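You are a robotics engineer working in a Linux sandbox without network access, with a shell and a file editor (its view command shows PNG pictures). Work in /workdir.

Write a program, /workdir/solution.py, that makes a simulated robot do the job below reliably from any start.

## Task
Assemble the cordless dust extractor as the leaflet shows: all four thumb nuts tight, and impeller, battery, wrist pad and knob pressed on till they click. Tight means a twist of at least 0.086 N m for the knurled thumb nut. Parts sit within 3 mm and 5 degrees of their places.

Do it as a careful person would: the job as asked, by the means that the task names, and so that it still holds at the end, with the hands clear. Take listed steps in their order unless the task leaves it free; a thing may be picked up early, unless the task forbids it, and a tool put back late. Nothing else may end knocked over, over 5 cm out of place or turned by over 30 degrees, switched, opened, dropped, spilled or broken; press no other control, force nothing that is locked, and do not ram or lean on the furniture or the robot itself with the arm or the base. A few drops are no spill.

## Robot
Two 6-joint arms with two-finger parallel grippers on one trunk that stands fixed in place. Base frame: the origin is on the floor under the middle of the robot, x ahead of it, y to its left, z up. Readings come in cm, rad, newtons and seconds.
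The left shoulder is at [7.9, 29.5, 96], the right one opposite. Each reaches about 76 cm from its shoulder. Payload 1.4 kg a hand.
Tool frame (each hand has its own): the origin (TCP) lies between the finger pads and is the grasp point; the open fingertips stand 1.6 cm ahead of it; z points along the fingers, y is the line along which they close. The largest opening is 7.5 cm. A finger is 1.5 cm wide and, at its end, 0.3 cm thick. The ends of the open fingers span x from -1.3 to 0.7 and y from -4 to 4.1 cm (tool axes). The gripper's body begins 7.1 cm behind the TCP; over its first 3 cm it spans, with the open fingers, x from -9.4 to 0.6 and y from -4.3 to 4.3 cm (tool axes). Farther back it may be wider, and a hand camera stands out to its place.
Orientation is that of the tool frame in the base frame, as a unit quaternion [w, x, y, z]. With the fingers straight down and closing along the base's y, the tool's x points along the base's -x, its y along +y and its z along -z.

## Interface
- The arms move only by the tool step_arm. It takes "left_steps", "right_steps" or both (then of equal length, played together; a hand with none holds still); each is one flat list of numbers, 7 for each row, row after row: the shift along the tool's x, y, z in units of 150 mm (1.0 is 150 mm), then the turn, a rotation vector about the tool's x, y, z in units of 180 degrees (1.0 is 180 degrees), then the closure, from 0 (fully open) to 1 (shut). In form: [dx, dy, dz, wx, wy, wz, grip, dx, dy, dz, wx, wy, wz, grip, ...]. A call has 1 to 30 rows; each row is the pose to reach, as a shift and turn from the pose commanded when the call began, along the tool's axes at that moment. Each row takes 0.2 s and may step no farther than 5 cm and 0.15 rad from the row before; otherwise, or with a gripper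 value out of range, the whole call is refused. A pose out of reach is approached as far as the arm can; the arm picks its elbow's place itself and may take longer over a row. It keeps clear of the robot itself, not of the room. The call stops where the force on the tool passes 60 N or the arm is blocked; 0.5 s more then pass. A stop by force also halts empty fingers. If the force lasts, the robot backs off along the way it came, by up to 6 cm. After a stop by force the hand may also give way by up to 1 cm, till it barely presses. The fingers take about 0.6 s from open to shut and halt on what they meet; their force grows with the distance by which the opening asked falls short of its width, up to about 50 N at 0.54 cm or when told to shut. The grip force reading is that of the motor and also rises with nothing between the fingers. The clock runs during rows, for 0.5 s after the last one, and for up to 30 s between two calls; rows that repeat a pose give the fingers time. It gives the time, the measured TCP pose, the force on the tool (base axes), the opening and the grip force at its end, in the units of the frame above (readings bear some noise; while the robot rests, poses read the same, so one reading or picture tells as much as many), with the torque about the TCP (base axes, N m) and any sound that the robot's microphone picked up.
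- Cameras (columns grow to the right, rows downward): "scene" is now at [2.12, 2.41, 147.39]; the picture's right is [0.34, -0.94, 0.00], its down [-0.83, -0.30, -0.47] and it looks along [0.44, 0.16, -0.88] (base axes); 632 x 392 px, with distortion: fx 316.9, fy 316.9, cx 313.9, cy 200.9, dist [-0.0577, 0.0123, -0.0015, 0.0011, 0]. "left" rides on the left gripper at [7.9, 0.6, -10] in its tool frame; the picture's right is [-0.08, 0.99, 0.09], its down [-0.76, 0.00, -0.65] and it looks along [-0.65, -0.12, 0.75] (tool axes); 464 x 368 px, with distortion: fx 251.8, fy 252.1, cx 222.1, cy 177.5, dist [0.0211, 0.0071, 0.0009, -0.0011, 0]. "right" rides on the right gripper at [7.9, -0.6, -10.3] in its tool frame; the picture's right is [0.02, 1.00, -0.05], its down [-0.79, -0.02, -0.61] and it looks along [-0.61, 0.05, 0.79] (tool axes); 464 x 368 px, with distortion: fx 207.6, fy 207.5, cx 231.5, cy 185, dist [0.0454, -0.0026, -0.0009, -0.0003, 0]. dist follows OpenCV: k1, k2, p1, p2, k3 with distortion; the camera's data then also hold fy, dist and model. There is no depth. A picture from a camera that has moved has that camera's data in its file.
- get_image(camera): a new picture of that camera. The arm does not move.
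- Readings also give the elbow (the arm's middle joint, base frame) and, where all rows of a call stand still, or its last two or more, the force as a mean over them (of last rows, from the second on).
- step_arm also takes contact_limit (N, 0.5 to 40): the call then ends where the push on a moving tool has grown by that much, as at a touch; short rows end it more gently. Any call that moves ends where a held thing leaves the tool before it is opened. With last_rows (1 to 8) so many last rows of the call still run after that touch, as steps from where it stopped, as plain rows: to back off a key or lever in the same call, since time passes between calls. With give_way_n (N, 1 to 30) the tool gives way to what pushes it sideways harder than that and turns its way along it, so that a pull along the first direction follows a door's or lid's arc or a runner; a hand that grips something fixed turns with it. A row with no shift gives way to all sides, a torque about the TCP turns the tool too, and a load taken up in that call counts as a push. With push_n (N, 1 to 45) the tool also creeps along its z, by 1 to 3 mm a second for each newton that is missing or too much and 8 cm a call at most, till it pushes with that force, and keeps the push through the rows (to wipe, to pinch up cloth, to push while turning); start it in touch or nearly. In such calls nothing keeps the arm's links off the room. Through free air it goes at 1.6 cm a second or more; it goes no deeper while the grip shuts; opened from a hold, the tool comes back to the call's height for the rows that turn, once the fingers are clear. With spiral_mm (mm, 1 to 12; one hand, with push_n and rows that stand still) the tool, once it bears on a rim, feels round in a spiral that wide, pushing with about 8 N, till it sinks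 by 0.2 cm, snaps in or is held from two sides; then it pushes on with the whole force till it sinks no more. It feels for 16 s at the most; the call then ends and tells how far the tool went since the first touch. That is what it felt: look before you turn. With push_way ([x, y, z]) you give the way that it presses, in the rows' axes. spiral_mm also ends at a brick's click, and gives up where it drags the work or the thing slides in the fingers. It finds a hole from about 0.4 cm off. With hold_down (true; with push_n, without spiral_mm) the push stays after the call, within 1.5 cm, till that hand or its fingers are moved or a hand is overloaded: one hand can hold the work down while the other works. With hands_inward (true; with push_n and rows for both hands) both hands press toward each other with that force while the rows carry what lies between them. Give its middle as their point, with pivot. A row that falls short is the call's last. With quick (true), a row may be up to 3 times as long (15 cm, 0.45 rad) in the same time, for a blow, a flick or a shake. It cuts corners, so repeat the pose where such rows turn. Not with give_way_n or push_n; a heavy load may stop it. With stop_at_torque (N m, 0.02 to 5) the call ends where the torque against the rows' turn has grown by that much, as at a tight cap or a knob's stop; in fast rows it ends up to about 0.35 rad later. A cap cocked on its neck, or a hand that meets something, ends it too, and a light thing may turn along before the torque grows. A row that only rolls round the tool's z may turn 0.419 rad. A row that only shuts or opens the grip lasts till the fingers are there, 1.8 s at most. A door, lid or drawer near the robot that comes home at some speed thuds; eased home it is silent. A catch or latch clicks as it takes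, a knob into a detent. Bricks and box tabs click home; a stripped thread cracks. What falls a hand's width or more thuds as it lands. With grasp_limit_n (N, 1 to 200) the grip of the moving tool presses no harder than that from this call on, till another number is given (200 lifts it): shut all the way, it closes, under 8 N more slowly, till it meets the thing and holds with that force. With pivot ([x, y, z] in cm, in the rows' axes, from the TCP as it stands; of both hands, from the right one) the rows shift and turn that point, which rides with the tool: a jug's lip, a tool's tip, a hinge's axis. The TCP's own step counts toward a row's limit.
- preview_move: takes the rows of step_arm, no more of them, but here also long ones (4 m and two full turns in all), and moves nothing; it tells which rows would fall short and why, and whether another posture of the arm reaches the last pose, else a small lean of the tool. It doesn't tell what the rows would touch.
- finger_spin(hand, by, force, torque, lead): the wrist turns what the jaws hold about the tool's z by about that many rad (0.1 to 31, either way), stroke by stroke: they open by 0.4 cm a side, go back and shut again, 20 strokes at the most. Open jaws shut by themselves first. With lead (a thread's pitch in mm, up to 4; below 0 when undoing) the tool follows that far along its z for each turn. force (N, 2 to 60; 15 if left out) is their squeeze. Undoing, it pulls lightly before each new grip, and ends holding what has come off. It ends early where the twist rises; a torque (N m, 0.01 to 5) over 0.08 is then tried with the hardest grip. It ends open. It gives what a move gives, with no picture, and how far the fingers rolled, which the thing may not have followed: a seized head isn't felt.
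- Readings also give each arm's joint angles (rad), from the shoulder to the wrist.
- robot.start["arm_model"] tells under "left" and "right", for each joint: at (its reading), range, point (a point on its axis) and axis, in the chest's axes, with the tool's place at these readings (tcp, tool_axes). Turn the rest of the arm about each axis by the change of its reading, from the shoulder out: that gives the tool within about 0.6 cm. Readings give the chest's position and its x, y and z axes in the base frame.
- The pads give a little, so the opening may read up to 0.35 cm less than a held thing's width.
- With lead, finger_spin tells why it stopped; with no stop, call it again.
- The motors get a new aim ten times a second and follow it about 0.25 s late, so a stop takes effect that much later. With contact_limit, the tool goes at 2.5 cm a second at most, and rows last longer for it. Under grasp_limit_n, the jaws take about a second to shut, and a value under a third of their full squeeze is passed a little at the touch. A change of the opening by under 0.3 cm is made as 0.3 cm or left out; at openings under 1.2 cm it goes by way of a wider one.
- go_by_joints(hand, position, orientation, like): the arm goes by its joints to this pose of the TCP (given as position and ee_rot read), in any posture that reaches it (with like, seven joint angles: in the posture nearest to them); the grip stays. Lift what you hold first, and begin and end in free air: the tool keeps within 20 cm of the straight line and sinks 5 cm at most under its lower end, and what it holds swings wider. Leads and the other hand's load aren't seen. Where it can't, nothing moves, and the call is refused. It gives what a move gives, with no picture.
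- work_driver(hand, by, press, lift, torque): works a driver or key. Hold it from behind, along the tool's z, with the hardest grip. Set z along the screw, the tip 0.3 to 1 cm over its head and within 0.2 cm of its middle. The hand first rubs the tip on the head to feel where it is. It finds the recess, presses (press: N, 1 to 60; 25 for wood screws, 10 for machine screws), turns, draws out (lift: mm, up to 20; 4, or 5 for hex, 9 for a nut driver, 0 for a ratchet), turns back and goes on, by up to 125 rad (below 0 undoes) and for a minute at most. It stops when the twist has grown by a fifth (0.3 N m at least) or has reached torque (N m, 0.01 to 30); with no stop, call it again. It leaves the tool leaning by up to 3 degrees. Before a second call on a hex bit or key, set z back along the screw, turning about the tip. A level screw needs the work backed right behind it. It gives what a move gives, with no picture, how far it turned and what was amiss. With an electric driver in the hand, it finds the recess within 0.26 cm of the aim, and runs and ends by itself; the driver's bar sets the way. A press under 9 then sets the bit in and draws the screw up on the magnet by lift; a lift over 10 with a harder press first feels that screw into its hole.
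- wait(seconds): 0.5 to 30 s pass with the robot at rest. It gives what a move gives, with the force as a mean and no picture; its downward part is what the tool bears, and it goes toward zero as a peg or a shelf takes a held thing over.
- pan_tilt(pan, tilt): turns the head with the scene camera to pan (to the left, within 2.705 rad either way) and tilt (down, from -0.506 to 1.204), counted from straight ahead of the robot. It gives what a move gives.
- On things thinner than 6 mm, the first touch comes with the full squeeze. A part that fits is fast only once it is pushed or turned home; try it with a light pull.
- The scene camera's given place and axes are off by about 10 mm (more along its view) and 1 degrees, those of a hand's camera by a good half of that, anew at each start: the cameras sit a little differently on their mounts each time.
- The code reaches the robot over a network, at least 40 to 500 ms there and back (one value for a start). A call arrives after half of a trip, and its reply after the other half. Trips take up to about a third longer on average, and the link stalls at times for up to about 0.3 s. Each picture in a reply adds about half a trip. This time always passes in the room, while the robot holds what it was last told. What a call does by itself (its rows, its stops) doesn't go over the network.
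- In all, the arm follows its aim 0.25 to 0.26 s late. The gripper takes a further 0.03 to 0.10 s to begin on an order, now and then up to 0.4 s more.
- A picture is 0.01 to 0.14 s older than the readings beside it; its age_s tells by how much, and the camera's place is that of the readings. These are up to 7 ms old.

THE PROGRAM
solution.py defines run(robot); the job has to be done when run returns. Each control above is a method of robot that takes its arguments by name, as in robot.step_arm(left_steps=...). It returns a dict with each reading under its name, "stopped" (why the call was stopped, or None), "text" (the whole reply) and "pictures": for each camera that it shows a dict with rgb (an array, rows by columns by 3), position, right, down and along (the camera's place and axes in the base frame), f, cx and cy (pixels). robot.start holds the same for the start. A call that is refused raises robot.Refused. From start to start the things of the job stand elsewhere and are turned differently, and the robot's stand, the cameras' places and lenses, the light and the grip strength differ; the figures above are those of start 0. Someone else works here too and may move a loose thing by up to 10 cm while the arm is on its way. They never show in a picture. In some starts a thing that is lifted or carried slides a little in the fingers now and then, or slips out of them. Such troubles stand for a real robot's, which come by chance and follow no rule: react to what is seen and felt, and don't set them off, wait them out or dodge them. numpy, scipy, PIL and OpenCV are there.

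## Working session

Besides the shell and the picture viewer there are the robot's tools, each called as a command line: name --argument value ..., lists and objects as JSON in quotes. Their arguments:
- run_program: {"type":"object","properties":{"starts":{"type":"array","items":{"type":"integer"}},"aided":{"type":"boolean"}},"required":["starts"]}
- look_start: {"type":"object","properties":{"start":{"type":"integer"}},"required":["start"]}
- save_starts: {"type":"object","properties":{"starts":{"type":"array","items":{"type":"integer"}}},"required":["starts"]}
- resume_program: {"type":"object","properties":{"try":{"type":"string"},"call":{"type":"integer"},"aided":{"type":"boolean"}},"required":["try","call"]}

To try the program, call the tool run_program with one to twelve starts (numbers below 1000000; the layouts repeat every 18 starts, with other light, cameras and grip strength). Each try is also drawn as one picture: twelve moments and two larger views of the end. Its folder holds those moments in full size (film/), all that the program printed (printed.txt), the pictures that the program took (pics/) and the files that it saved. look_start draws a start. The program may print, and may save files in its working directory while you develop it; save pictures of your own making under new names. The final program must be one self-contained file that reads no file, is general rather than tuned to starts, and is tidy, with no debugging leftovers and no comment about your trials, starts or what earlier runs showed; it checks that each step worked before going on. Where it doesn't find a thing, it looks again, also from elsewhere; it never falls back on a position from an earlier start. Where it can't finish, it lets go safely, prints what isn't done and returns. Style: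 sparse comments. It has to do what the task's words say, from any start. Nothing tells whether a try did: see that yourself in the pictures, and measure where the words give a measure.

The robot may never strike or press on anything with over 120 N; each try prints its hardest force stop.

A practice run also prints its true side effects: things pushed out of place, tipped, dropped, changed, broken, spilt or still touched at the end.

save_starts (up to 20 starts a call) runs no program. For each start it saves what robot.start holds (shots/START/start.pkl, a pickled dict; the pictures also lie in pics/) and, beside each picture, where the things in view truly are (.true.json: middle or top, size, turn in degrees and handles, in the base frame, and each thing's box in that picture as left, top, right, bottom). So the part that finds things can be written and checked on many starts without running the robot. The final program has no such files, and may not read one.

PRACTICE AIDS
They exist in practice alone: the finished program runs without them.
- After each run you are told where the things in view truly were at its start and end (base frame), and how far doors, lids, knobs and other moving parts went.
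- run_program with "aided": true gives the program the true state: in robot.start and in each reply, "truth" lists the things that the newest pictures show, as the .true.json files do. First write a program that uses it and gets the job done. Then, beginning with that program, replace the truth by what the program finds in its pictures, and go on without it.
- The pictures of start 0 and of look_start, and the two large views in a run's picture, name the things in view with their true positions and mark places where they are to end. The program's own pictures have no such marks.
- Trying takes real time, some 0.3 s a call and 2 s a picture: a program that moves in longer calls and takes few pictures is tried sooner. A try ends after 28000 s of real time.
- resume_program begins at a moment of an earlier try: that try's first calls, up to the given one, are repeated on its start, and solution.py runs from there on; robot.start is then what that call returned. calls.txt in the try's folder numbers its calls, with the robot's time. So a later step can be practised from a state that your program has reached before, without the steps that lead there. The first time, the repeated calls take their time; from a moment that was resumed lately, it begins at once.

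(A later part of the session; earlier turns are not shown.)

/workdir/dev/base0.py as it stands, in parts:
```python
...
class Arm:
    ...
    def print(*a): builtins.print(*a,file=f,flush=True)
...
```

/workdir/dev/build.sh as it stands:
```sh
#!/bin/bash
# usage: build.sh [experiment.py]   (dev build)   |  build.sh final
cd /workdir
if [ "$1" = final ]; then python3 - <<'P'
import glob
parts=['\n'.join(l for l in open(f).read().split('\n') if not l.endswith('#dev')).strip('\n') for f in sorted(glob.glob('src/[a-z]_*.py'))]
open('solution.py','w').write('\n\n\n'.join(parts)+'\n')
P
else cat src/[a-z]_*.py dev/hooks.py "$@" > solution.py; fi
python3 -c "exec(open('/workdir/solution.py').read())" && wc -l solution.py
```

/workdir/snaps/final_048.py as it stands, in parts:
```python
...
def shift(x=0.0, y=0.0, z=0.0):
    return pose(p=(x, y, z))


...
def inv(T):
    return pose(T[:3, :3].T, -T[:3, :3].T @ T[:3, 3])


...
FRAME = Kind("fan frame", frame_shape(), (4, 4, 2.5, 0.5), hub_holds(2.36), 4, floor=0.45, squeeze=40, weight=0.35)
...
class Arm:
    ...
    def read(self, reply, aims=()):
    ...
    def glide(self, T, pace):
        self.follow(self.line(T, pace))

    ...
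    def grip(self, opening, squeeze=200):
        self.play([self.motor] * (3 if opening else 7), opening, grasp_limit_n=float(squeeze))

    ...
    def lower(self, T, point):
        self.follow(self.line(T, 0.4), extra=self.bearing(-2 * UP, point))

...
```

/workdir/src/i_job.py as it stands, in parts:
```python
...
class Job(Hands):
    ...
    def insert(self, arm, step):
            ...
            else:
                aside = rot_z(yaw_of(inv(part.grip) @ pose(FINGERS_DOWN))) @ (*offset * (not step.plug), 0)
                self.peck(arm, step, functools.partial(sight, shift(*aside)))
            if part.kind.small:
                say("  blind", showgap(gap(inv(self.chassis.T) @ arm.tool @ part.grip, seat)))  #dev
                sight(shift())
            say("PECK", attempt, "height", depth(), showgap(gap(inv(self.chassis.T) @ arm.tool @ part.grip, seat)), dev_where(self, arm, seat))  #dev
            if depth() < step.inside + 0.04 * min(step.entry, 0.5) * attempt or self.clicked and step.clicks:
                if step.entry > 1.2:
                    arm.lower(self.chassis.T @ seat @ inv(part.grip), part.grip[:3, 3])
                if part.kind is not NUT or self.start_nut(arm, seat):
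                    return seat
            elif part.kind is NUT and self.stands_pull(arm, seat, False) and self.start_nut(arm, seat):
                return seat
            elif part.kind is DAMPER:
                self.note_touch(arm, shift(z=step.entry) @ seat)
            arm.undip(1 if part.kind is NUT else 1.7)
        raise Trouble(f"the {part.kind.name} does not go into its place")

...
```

resume_program --try "048_start188" --call 191

```text
start 188: the program ran to its end; ended at 345 s after 10 calls; force stops 1, the hardest at 60 N; side effects: extractor fan is still touched; picture: runs/051_start188/film.png
truly, at the start (base frame, cm): extractor chassis middle [37.8, -15.0, 78.6], turned 94.0 degrees; rubber damper middle [42.1, 20.7, 76.1], turned 150.0 degrees; rubber damper middle [43.7, 14.3, 76.1], turned -5.0 degrees; rubber damper middle [33.0, -2.7, 76.1], turned 123.0 degrees; rubber damper middle [31.7, 6.0, 76.1], turned 138.0 degrees; fan frame middle [53.7, 1.0, 76.9], turned -91.0 degrees; extractor hood middle [56.7, 22.2, 79.7], turned -148.0 degrees; pleated filter middle [47.4, -45.2, 76.7], turned 87.0 degrees; top grille middle [47.4, -30.5, 76.7], turned -74.0 degrees; fan impeller middle [43.2, 1.6, 77.2], turned 112.0 degrees; knurled thumb nut middle [35.1, -27.2, 76.3], turned -92.0 degrees; knurled thumb nut middle [36.7, -51.2, 76.3], turned 44.0 degrees; knurled thumb nut middle [39.2, -41.2, 76.3], turned -34.0 degrees; knurled thumb nut middle [23.4, -46.5, 75.4], turned 29.0 degrees; battery pack middle [28.6, 14.0, 75.7], turned -81.0 degrees; wrist pad middle [24.1, -35.2, 77.0], turned 89.0 degrees
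truly, at the end (base frame, cm): extractor chassis middle [37.7, -14.8, 78.6], turned 94.0 degrees; rubber damper middle [31.3, -11.7, 78.0], turned 99.0 degrees; rubber damper middle [38.4, -11.1, 78.0], turned -36.0 degrees; fan frame middle [35.1, -15.0, 79.8], turned -176.0 degrees; extractor hood middle [56.7, 22.2, 79.7], turned -148.0 degrees; pleated filter middle [47.4, -45.2, 76.7], turned 87.0 degrees; top grille middle [47.4, -30.5, 76.7], turned -74.0 degrees; fan impeller middle [43.2, 1.6, 77.2], turned 112.0 degrees; knurled thumb nut middle [35.1, -27.2, 76.3], turned -92.0 degrees; knurled thumb nut middle [36.7, -51.2, 76.3], turned 44.0 degrees; knurled thumb nut middle [39.2, -41.2, 76.3], turned -34.0 degrees; knurled thumb nut middle [23.4, -46.5, 75.4], turned 29.0 degrees; battery pack middle [28.6, 14.0, 75.7], turned -81.0 degrees; wrist pad middle [24.1, -35.2, 77.0], turned 89.0 degrees; speed knob middle [31.4, -29.7, 76.4], turned 94.0 degrees; extractor lesson board middle [43.0, -15.0, 75.5], turned -97.0 degrees
start 330.4 [34.94, -14.82, 82.56] [1.2, -1.4, 1.6] [0.0, 0.04, -0.02] 2.32 35.6 [0.963, 0.845, 0.0, 1.281, 0.541, 1.335, -0.513] None None
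lower 1.7 332.2 [34.97, -14.82, 81.14] [0.2, -0.5, 3.6] [-0.01, 0.02, -0.01] 2.32 35.4 [0.963, 0.867, 0.0, 1.3, 0.503, 1.335, -0.513] None None
up 333.9 [34.93, -14.71, 81.94] [-0.8, -0.7, -3.8] [-0.06, 0.07, -0.06] 2.32 35.5 [0.963, 0.864, 0.0, 1.265, 0.557, 1.339, -0.515] None None
back 335.4 [34.88, -14.67, 81.58] [3.0, -3.1, 1.0] [0.07, 0.02, -0.03] 2.32 34.4 [0.965, 0.866, 0.0, 1.279, 0.539, 1.339, -0.515] None None
lower 2.0 337.2 [34.89, -14.68, 81.16] [1.2, -1.4, 7.3] [0.01, -0.13, 0.08] 2.32 35.2 [0.965, 0.867, 0.0, 1.297, 0.515, 1.34, -0.515] None None
up 338.8 [34.87, -14.62, 81.88] [-0.6, -0.2, -4.1] [-0.02, 0.03, 0.0] 2.32 34.9 [0.965, 0.864, 0.0, 1.267, 0.557, 1.34, -0.515] None None
back 340.3 [34.85, -14.62, 81.63] [1.7, -2.8, 0.6] [-0.01, -0.01, -0.03] 2.32 35.5 [0.965, 0.866, 0.0, 1.274, 0.546, 1.34, -0.515] None None
lower 2.4 342.1 [34.85, -14.6, 81.13] [2.6, -0.1, 10.7] [-0.03, 0.15, -0.08] 2.32 34.8 [0.965, 0.864, 0.0, 1.3, 0.513, 1.342, -0.515] None None
up 342.8 [34.99, -14.81, 81.24] [0.1, -0.7, 2.1] [0.03, 0.1, -0.05] 2.35 35.6 [0.965, 0.86, 0.0, 1.309, 0.494, 1.339, -0.515] stopped in row 1 (left hand): the force on the tool passed its limit at 60 N (the readings are from after the stop); the commanded pose is now the measured one None
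back 344.2 [34.99, -14.81, 81.12] [1.0, 0.5, 10.5] [0.07, 0.21, -0.1] 2.35 35.7 [0.963, 0.862, 0.0, 1.311, 0.489, 1.339, -0.513] None None
```

```bash
cd /workdir && cp snaps/final_048.py solution.py
```

```text
(no output)
```

```bash
cd /workdir && cat > solution.py <<'E'
import numpy as np
from scipy.spatial.transform import Rotation as R


def brief(tag, r):
    print(tag, r["clock"], r["left_position"], r["left_wrist_force"], r["left_grip_width"], r["left_grasp_force"], r["stopped"], r.get("heard"))
    return r


def run(robot):
    r = robot.start
    brief("start", r)
    w, x, y, z = r["left_ee_rot"]
    down = R.from_quat([x, y, z, w]).as_matrix().T @ [0, 0, -1]

    def go(tag, depths, grip, **kw):
        return brief(tag, robot.step_arm(left_steps=[float(v) for d in depths for v in (*(down * d / 15), 0, 0, 0, grip)], **kw))

    go("lower", (0.4, 0.7, 0.9, 1.0), 1)
    go("open", (-0.15, -0.15, -0.15), 1 - 3.16 / 7.5, grasp_limit_n=200.0)
    go("up", (-2, -4, -6, -8), 1 - 3.16 / 7.5)
    robot.get_image(camera="left")
E
cp solution.py dev/probe4.py
```

```text
(no output)
```

resume_program --try "048_start188" --call 191

```text
start 188: the program ran to its end; ended at 335 s after 4 calls; force stops 0; side effects: none; picture: runs/052_start188/film.png
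truly, at the start (base frame, cm): extractor chassis middle [37.8, -15.0, 78.6], turned 94.0 degrees; rubber damper middle [42.1, 20.7, 76.1], turned 150.0 degrees; rubber damper middle [43.7, 14.3, 76.1], turned -5.0 degrees; rubber damper middle [33.0, -2.7, 76.1], turned 123.0 degrees; rubber damper middle [31.7, 6.0, 76.1], turned 138.0 degrees; fan frame middle [53.7, 1.0, 76.9], turned -91.0 degrees; extractor hood middle [56.7, 22.2, 79.7], turned -148.0 degrees; pleated filter middle [47.4, -45.2, 76.7], turned 87.0 degrees; top grille middle [47.4, -30.5, 76.7], turned -74.0 degrees; fan impeller middle [43.2, 1.6, 77.2], turned 112.0 degrees; knurled thumb nut middle [35.1, -27.2, 76.3], turned -92.0 degrees; knurled thumb nut middle [36.7, -51.2, 76.3], turned 44.0 degrees; knurled thumb nut middle [39.2, -41.2, 76.3], turned -34.0 degrees; knurled thumb nut middle [23.4, -46.5, 75.4], turned 29.0 degrees; battery pack middle [28.6, 14.0, 75.7], turned -81.0 degrees; wrist pad middle [24.1, -35.2, 77.0], turned 89.0 degrees
truly, at the end (base frame, cm): extractor chassis middle [37.8, -15.0, 78.6], turned 94.0 degrees; rubber damper middle [31.3, -11.8, 78.0], turned 99.0 degrees; rubber damper middle [38.5, -11.3, 78.0], turned -36.0 degrees; rubber damper middle [39.0, -18.5, 78.0], turned 90.0 degrees; rubber damper middle [31.9, -19.0, 78.0], turned 97.0 degrees; fan frame middle [35.1, -15.1, 79.8], turned -176.0 degrees; extractor hood middle [56.7, 22.2, 79.7], turned -148.0 degrees; pleated filter middle [47.4, -45.2, 76.7], turned 87.0 degrees; top grille middle [47.4, -30.5, 76.7], turned -74.0 degrees; fan impeller middle [43.2, 1.6, 77.2], turned 112.0 degrees; knurled thumb nut middle [35.1, -27.2, 76.3], turned -92.0 degrees; knurled thumb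 nut middle [36.7, -51.2, 76.3], turned 44.0 degrees; knurled thumb nut middle [39.2, -41.2, 76.3], turned -34.0 degrees; knurled thumb nut middle [23.4, -46.5, 75.4], turned 29.0 degrees; battery pack middle [28.6, 14.0, 75.7], turned -81.0 degrees; wrist pad middle [24.1, -35.2, 77.0], turned 89.0 degrees
start 330.4 [34.94, -14.82, 82.56] [1.2, -1.4, 1.6] 2.32 35.6 None None
lower 331.8 [34.97, -14.81, 81.73] [0.3, -1.2, 1.9] 2.32 34.7 None None
open 333.1 [34.8, -14.6, 81.48] [0.3, -1.2, 2.1] 3.13 0.1 None None
up 334.5 [34.51, -14.08, 85.69] [0.7, 0.6, -2.2] 3.13 0.2 None None
```

```bash
cd /workdir && python3 - <<'E'
p='src/i_job.py';s=open(p).read()
a='''                if step.entry > 1.2:
                    arm.lower(self.chassis.T @ seat @ inv(part.grip), part.grip[:3, 3])
'''
b='''                home = self.chassis.T @ seat @ inv(part.grip)
                if part.kind is FRAME:  # let go, it settles on the dampers by its own weight
                    arm.glide(shift(z=0.3) @ home, pace=0.4)
                elif step.entry > 1.2:
                    arm.lower(home, part.grip[:3, 3])
'''
assert s.count(a)==1
open(p,'w').write(s.replace(a,b))
E
dev/build.sh final && diff snaps/final_048.py solution.py; cp solution.py snaps/final_053.py
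```

```text
2435 solution.py
2109,2110c2109,2113
<                 if step.entry > 1.2:
<                     arm.lower(self.chassis.T @ seat @ inv(part.grip), part.grip[:3, 3])
---
>                 home = self.chassis.T @ seat @ inv(part.grip)
>                 if part.kind is FRAME:  # let go, it settles on the dampers by its own weight
>                     arm.glide(shift(z=0.3) @ home, pace=0.4)
>                 elif step.entry > 1.2:
>                     arm.lower(home, part.grip[:3, 3])
```

run_program --starts '[190,191,192,194,195,196,203]'

```text
start 190: the program ran to its end; ended at 2535 s after 1240 calls; force stops 0; side effects: none; picture: runs/053_start190/film.png
truly, at the start (base frame, cm): extractor chassis middle [54.9, 3.3, 77.2], turned -85.0 degrees; rubber damper middle [44.9, 37.4, 74.7], turned 45.0 degrees; rubber damper middle [49.3, 37.7, 74.7], turned 21.0 degrees; rubber damper middle [37.2, 13.2, 73.8], turned -140.0 degrees; rubber damper middle [37.2, 8.1, 73.8], turned -48.0 degrees; fan frame middle [62.4, 18.5, 75.4], turned 62.0 degrees; extractor hood middle [58.7, 35.7, 78.4], turned 79.0 degrees; pleated filter middle [61.6, -14.1, 75.3], turned 165.0 degrees; top grille middle [63.8, -29.0, 75.2], turned 91.0 degrees; fan impeller middle [51.2, 19.6, 75.8], turned -55.0 degrees; knurled thumb nut middle [42.3, -15.7, 74.8], turned -62.0 degrees; knurled thumb nut middle [53.0, -8.8, 74.8], turned 87.0 degrees; knurled thumb nut middle [37.6, -18.9, 73.9], turned 43.0 degrees; knurled thumb nut middle [53.5, -23.0, 74.8], turned -29.0 degrees; battery pack middle [47.2, 29.0, 75.1], turned 123.0 degrees; wrist pad middle [49.0, -28.3, 75.9], turned -112.0 degrees
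truly, at the end (base frame, cm): extractor chassis middle [48.4, 7.0, 77.2], turned -84.0 degrees; fan frame middle [51.0, 7.3, 78.3], turned 96.0 degrees; extractor hood middle [51.1, 7.2, 79.8], turned 6.0 degrees; pleated filter middle [51.1, 7.3, 82.7], turned 96.0 degrees; top grille middle [51.1, 7.2, 84.4], turned 96.0 degrees; fan impeller middle [51.0, 7.3, 79.1], turned -60.0 degrees; knurled thumb nut middle [54.9, 4.0, 80.2], turned -65.0 degrees; knurled thumb nut middle [54.2, 11.2, 80.2], turned 83.0 degrees; knurled thumb nut middle [47.1, 10.4, 80.2], turned 61.0 degrees; knurled thumb nut middle [47.8, 3.3, 80.2], turned -36.0 degrees; wrist pad middle [42.1, 8.4, 77.3], turned -84.0 degrees; speed knob middle [42.7, 1.8, 76.5], turned -99.0 degrees

start 191: the program ran to its end; ended at 2410 s after 1082 calls; force stops 0; side effects: none; picture: runs/053_start191/film.png
truly, at the start (base frame, cm): extractor chassis middle [40.1, -0.9, 78.8], turned -83.0 degrees; rubber damper middle [32.2, 27.8, 76.3], turned 2.0 degrees; rubber damper middle [27.5, 21.8, 76.3], turned 65.0 degrees; rubber damper middle [35.2, 12.4, 76.3], turned -125.0 degrees; rubber damper middle [34.7, 18.5, 76.3], turned 135.0 degrees; fan frame middle [49.9, 16.3, 77.0], turned -72.0 degrees; extractor hood middle [47.9, 35.6, 80.0], turned -5.0 degrees; pleated filter middle [50.4, -15.6, 76.9], turned 52.0 degrees; top grille middle [47.3, -30.9, 76.8], turned -85.0 degrees; fan impeller middle [26.7, 0.7, 77.4], turned -160.0 degrees; knurled thumb nut middle [36.1, -16.3, 76.4], turned -64.0 degrees; knurled thumb nut middle [26.7, -8.6, 76.4], turned -27.0 degrees; knurled thumb nut middle [37.2, -19.7, 76.4], turned -66.0 degrees; knurled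 thumb nut middle [24.8, -36.1, 75.5], turned -35.0 degrees; battery pack middle [33.0, 35.4, 76.7], turned -24.0 degrees; wrist pad middle [35.3, -31.7, 77.5], turned 102.0 degrees
truly, at the end (base frame, cm): extractor chassis middle [38.9, -0.3, 78.8], turned -86.0 degrees; rubber damper middle [38.2, -4.0, 78.2], turned -81.0 degrees; fan frame middle [41.5, -0.2, 79.9], turned -86.0 degrees; extractor hood middle [41.5, -0.2, 81.4], turned -86.0 degrees; pleated filter middle [41.5, -0.2, 84.3], turned 95.0 degrees; top grille middle [41.4, -0.2, 86.0], turned -86.0 degrees; fan impeller middle [41.5, -0.2, 80.7], turned -179.0 degrees; knurled thumb nut middle [44.8, 3.7, 81.8], turned -61.0 degrees; knurled thumb nut middle [37.7, 3.2, 81.8], turned -22.0 degrees; knurled thumb nut middle [45.4, -3.4, 81.8], turned -124.0 degrees; knurled thumb nut middle [38.2, -4.0, 81.8], turned -94.0 degrees; wrist pad middle [32.6, 1.2, 78.9], turned -86.0 degrees; speed knob middle [33.1, -5.4, 78.1], turned 61.0 degrees

start 192: the program ran to its end; ended at 2451 s after 1056 calls; force stops 0; side effects: none; picture: runs/053_start192/film.png
truly, at the start (base frame, cm): extractor chassis middle [39.5, 5.9, 78.4], turned -91.0 degrees; rubber damper middle [36.7, 36.0, 75.9], turned 30.0 degrees; rubber damper middle [28.6, 40.4, 75.9], turned -106.0 degrees; rubber damper middle [23.2, 11.6, 75.0], turned 8.0 degrees; rubber damper middle [28.9, 23.1, 75.9], turned -62.0 degrees; fan frame middle [47.7, 21.4, 76.7], turned -111.0 degrees; extractor hood middle [45.1, 35.9, 79.6], turned -85.0 degrees; pleated filter middle [44.8, -25.8, 76.5], turned 163.0 degrees; top grille middle [48.7, -9.4, 76.5], turned -66.0 degrees; fan impeller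 middle [36.5, 19.0, 77.0], turned -163.0 degrees; knurled thumb nut middle [25.5, -9.1, 76.1], turned 14.0 degrees; knurled thumb nut middle [26.8, 1.2, 76.1], turned 16.0 degrees; knurled thumb nut middle [22.7, -18.8, 75.2], turned -86.0 degrees; knurled thumb nut middle [33.9, -24.6, 76.1], turned -14.0 degrees; battery pack middle [22.8, 30.9, 75.5], turned 93.0 degrees; wrist pad middle [27.6, -26.5, 77.2], turned 93.0 degrees
truly, at the end (base frame, cm): extractor chassis middle [39.1, 6.6, 78.4], turned -91.0 degrees; rubber damper middle [45.3, 10.1, 77.8], turned -102.0 degrees; fan frame middle [41.7, 6.6, 79.6], turned 179.0 degrees; extractor hood middle [41.7, 6.5, 81.0], turned -91.0 degrees; pleated filter middle [41.7, 6.6, 83.9], turned 89.0 degrees; top grille middle [41.6, 6.5, 85.7], turned -91.0 degrees; fan impeller middle [41.7, 6.6, 80.4], turned -170.0 degrees; knurled thumb nut middle [38.2, 10.2, 81.5], turned 45.0 degrees; knurled thumb nut middle [45.2, 3.0, 81.5], turned 57.0 degrees; knurled thumb nut middle [38.1, 3.1, 81.5], turned -47.0 degrees; knurled thumb nut middle [45.3, 10.1, 81.5], turned -86.0 degrees; wrist pad middle [32.9, 8.7, 78.6], turned 89.0 degrees; speed knob middle [32.8, 2.1, 77.8], turned -18.0 degrees

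start 194: the program ran to its end; ended at 2831 s after 1245 calls; force stops 0; side effects: none; picture: runs/053_start194/film.png
truly, at the start (base frame, cm): extractor chassis middle [47.7, 4.2, 77.5], turned -85.0 degrees; rubber damper middle [30.5, 27.0, 74.1], turned -65.0 degrees; rubber damper middle [35.0, 34.8, 75.0], turned -161.0 degrees; rubber damper middle [32.9, -1.1, 75.0], turned -61.0 degrees; rubber damper middle [38.1, 15.4, 75.0], turned 168.0 degrees; fan frame middle [55.1, 19.4, 75.8], turned 111.0 degrees; extractor hood middle [53.2, 40.1, 78.7], turned -57.0 degrees; pleated filter middle [50.9, -14.3, 75.6], turned 28.0 degrees; top grille middle [51.6, -30.6, 75.6], turned 78.0 degrees; fan impeller middle [44.5, 18.3, 76.1], turned 128.0 degrees; knurled thumb nut middle [32.2, -12.3, 75.2], turned -51.0 degrees; knurled thumb nut middle [30.8, 13.8, 74.4], turned 161.0 degrees; knurled thumb nut middle [33.1, -28.9, 75.2], turned -67.0 degrees; knurled thumb nut middle [43.8, -19.5, 75.2], turned 139.0 degrees; battery pack middle [40.9, 29.4, 75.5], turned -124.0 degrees; wrist pad middle [40.3, -30.2, 76.3], turned 74.0 degrees
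truly, at the end (base frame, cm): extractor chassis middle [44.3, 5.1, 77.5], turned -89.0 degrees; rubber damper middle [50.3, 8.8, 76.9], turned 126.0 degrees; fan frame middle [46.9, 5.2, 78.7], turned 91.0 degrees; extractor hood middle [46.8, 5.1, 80.1], turned -89.0 degrees; pleated filter middle [46.9, 5.1, 83.0], turned -89.0 degrees; top grille middle [46.8, 5.1, 84.8], turned 91.0 degrees; fan impeller middle [46.9, 5.2, 79.5], turned 120.0 degrees; knurled thumb nut middle [50.4, 8.8, 80.6], turned -94.0 degrees; knurled thumb nut middle [50.5, 1.6, 80.6], turned 138.0 degrees; wrist pad middle [38.0, 6.9, 77.7], turned 92.0 degrees; speed knob middle [38.2, 0.3, 76.9], turned 86.0 degrees

start 195: the program ran to its end; ended at 2358 s after 1097 calls; force stops 0; side effects: none; picture: runs/053_start195/film.png
truly, at the start (base frame, cm): extractor chassis middle [47.2, 4.5, 78.2], turned -94.0 degrees; rubber damper middle [37.1, 24.7, 75.7], turned -162.0 degrees; rubber damper middle [32.5, 25.9, 75.7], turned -71.0 degrees; rubber damper middle [27.3, 17.8, 74.8], turned -11.0 degrees; rubber damper middle [44.7, 20.1, 75.7], turned 17.0 degrees; fan frame middle [49.5, 25.4, 76.5], turned 44.0 degrees; extractor hood middle [52.8, 41.9, 79.2], turned 154.0 degrees; pleated filter middle [51.9, -16.5, 76.3], turned 99.0 degrees; top grille middle [49.5, -31.4, 76.3], turned -67.0 degrees; fan impeller middle [28.9, 6.6, 76.8], turned -78.0 degrees; knurled thumb nut middle [38.0, -34.7, 75.9], turned 154.0 degrees; knurled thumb nut middle [32.0, -14.7, 75.9], turned 97.0 degrees; knurled thumb nut middle [26.6, -22.3, 75.0], turned 32.0 degrees; knurled thumb nut middle [36.2, -31.9, 75.9], turned -91.0 degrees; battery pack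 middle [34.4, 41.4, 76.2], turned 149.0 degrees; wrist pad middle [29.8, -32.9, 77.0], turned 125.0 degrees
truly, at the end (base frame, cm): extractor chassis middle [43.0, 2.7, 78.2], turned -88.0 degrees; rubber damper middle [49.1, 6.4, 77.6], turned -49.0 degrees; fan frame middle [45.6, 2.8, 79.4], turned 1.0 degrees; extractor hood middle [45.6, 2.7, 80.8], turned 92.0 degrees; pleated filter middle [45.5, 2.7, 83.7], turned 92.0 degrees; top grille middle [45.6, 2.7, 85.5], turned 2.0 degrees; fan impeller middle [45.6, 2.8, 80.2], turned -55.0 degrees; knurled thumb nut middle [49.2, -0.7, 81.3], turned -125.0 degrees; knurled thumb nut middle [41.9, 6.3, 81.3], turned 96.0 degrees; knurled thumb nut middle [49.0, 6.5, 81.3], turned 49.0 degrees; knurled thumb nut middle [42.1, -0.9, 81.3], turned -12.0 degrees; wrist pad middle [36.7, 4.5, 78.4], turned -89.0 degrees; speed knob middle [36.9, -2.1, 77.6], turned 116.0 degrees

start 196: the program ran to its end; ended at 2542 s after 1195 calls; force stops 0; side effects: none; picture: runs/053_start196/film.png
truly, at the start (base frame, cm): extractor chassis middle [56.3, -3.0, 78.3], turned 88.0 degrees; rubber damper middle [35.8, 27.1, 75.8], turned 100.0 degrees; rubber damper middle [49.1, 24.9, 75.8], turned -48.0 degrees; rubber damper middle [36.3, 7.0, 75.8], turned 55.0 degrees; rubber damper middle [43.0, -16.0, 75.8], turned 44.0 degrees; fan frame middle [57.3, 15.8, 76.6], turned -117.0 degrees; extractor hood middle [55.9, 37.0, 79.3], turned -149.0 degrees; pleated filter middle [59.0, -19.2, 76.4], turned -88.0 degrees; top grille middle [62.8, -34.5, 76.4], turned 96.0 degrees; fan impeller middle [36.8, 17.2, 76.9], turned -95.0 degrees; knurled thumb nut middle [37.4, -18.4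, 76.0], turned -137.0 degrees; knurled thumb nut middle [35.8, -24.5, 75.3], turned 96.0 degrees; knurled thumb nut middle [35.9, -38.1, 75.1], turned 156.0 degrees; knurled thumb nut middle [42.0, -34.0, 76.0], turned -21.0 degrees; battery pack middle [37.7, 32.2, 76.3], turned 146.0 degrees; wrist pad middle [47.4, -23.4, 77.1], turned 70.0 degrees
truly, at the end (base frame, cm): extractor chassis middle [43.5, -1.2, 78.3], turned 93.0 degrees; rubber damper middle [44.3, 2.4, 77.7], turned 85.0 degrees; fan frame middle [40.9, -1.4, 79.5], turned -177.0 degrees; extractor hood middle [40.9, -1.3, 80.9], turned -178.0 degrees; pleated filter middle [40.9, -1.4, 83.8], turned -87.0 degrees; top grille middle [40.8, -1.4, 85.6], turned -178.0 degrees; fan impeller middle [40.9, -1.4, 80.3], turned -116.0 degrees; knurled thumb nut middle [44.6, -4.7, 81.4], turned -130.0 degrees; knurled thumb nut middle [44.3, 2.4, 81.4], turned -14.0 degrees; knurled thumb nut middle [37.5, -5.1, 81.4], turned 169.0 degrees; knurled thumb nut middle [37.1, 2.1, 81.4], turned 31.0 degrees; wrist pad middle [49.8, -2.9, 78.5], turned 93.0 degrees

start 203: the program ran to its end; ended at 2274 s after 1051 calls; force stops 0; side effects: none; picture: runs/053_start203/film.png
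truly, at the start (base frame, cm): extractor chassis middle [42.3, -5.0, 78.2], turned 95.0 degrees; rubber damper middle [36.4, 20.5, 75.7], turned -86.0 degrees; rubber damper middle [37.8, 17.8, 75.7], turned 10.0 degrees; rubber damper middle [29.7, -5.0, 75.7], turned 7.0 degrees; rubber damper middle [29.4, 0.4, 75.7], turned 144.0 degrees; fan frame middle [52.6, 9.3, 76.5], turned 55.0 degrees; extractor hood middle [49.2, 24.9, 79.4], turned -60.0 degrees; pleated filter middle [47.6, -40.7, 76.3], turned -77.0 degrees; top grille middle [44.8, -24.0, 76.3], turned 79.0 degrees; fan impeller middle [40.4, 9.8, 76.8], turned -94.0 degrees; knurled thumb nut middle [29.6, -11.2, 75.9], turned -162.0 degrees; knurled thumb nut middle [32.4, -22.0, 75.9], turned 45.0 degrees; knurled thumb nut middle [23.2, -33.2, 75.0], turned 19.0 degrees; knurled thumb nut middle [24.4, -40.9, 75.0], turned -101.0 degrees; battery pack middle [28.4, 25.4, 76.2], turned -157.0 degrees; wrist pad middle [30.8, -34.1, 77.0], turned -5.0 degrees
truly, at the end (base frame, cm): extractor chassis middle [39.3, -2.5, 78.2], turned 91.0 degrees; rubber damper middle [40.2, 1.1, 77.6], turned 16.0 degrees; fan frame middle [36.6, -2.5, 79.4], turned 1.0 degrees; extractor hood middle [36.7, -2.5, 80.8], turned -89.0 degrees; pleated filter middle [36.8, -2.4, 83.7], turned -89.0 degrees; top grille middle [36.7, -2.5, 85.5], turned 91.0 degrees; fan impeller middle [36.6, -2.5, 80.2], turned -98.0 degrees; knurled thumb nut middle [40.3, -6.0, 81.3], turned 166.0 degrees; knurled thumb nut middle [33.0, 1.0, 81.3], turned -3.0 degrees; knurled thumb nut middle [33.1, -6.2, 81.3], turned 130.0 degrees; knurled thumb nut middle [40.2, 1.1, 81.3], turned 5.0 degrees; wrist pad middle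 [45.5, -4.4, 78.4], turned 91.0 degrees
```

```bash
cd /workdir && cmp solution.py runs/053_start190/solution.py && echo same; wc -c runs/053_*/printed.txt runs/048_start{193,200,202}/printed.txt | tail -11; grep -c -E "#dev|DEV\[|truth" solution.py; for r in runs/053_* runs/048_start{193,200,202}; do echo $r $(ls $r/pics | grep -c scene.png); done; python3 -c "
import cv2,glob,numpy as np
ds=sorted(glob.glob('runs/053_*'))+['runs/048_start%d'%k for k in (193,200,202)]
ims=[]
for d in ds:
    im=cv2.imread(sorted(glob.glob(d+'/film/*.png'))[-1]);h,w=im.shape[:2]
    im=cv2.resize(im[int(.2*h):int(.72*h),int(.3*w):int(.72*w)],(350,280),interpolation=cv2.INTER_CUBIC)
    cv2.putText(im,d[5:],(3,14),0,.5,(0,255,255),1,cv2.LINE_AA);ims.append(im)
ims+=[ims[0]*0]*2
cv2.imwrite('v/a.png',np.vstack([np.hstack(ims[k:k+4]) for k in (0,4,8)]))"
```

```text
same
0 runs/053_start190/printed.txt
0 runs/053_start191/printed.txt
0 runs/053_start192/printed.txt
0 runs/053_start194/printed.txt
0 runs/053_start195/printed.txt
0 runs/053_start196/printed.txt
0 runs/053_start203/printed.txt
0 runs/048_start193/printed.txt
0 runs/048_start200/printed.txt
0 runs/048_start202/printed.txt
0 total
0
runs/053_start190 6
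runs/053_start191 5
runs/053_start192 3
runs/053_start194 7
runs/053_start195 3
runs/053_start196 4
runs/053_start203 3
runs/048_start193 3
runs/048_start200 6
runs/048_start202 14
```

View /workdir/v/a.png

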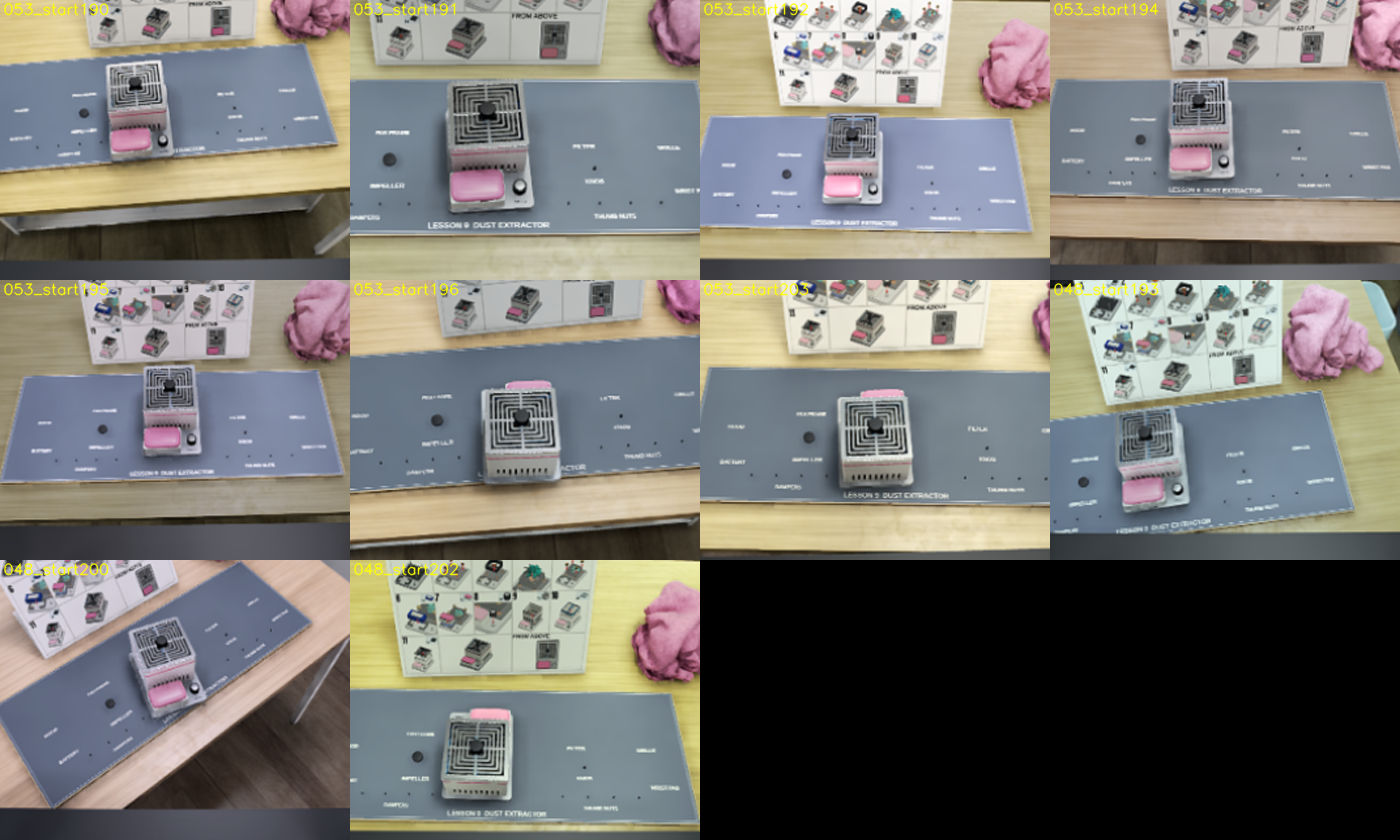

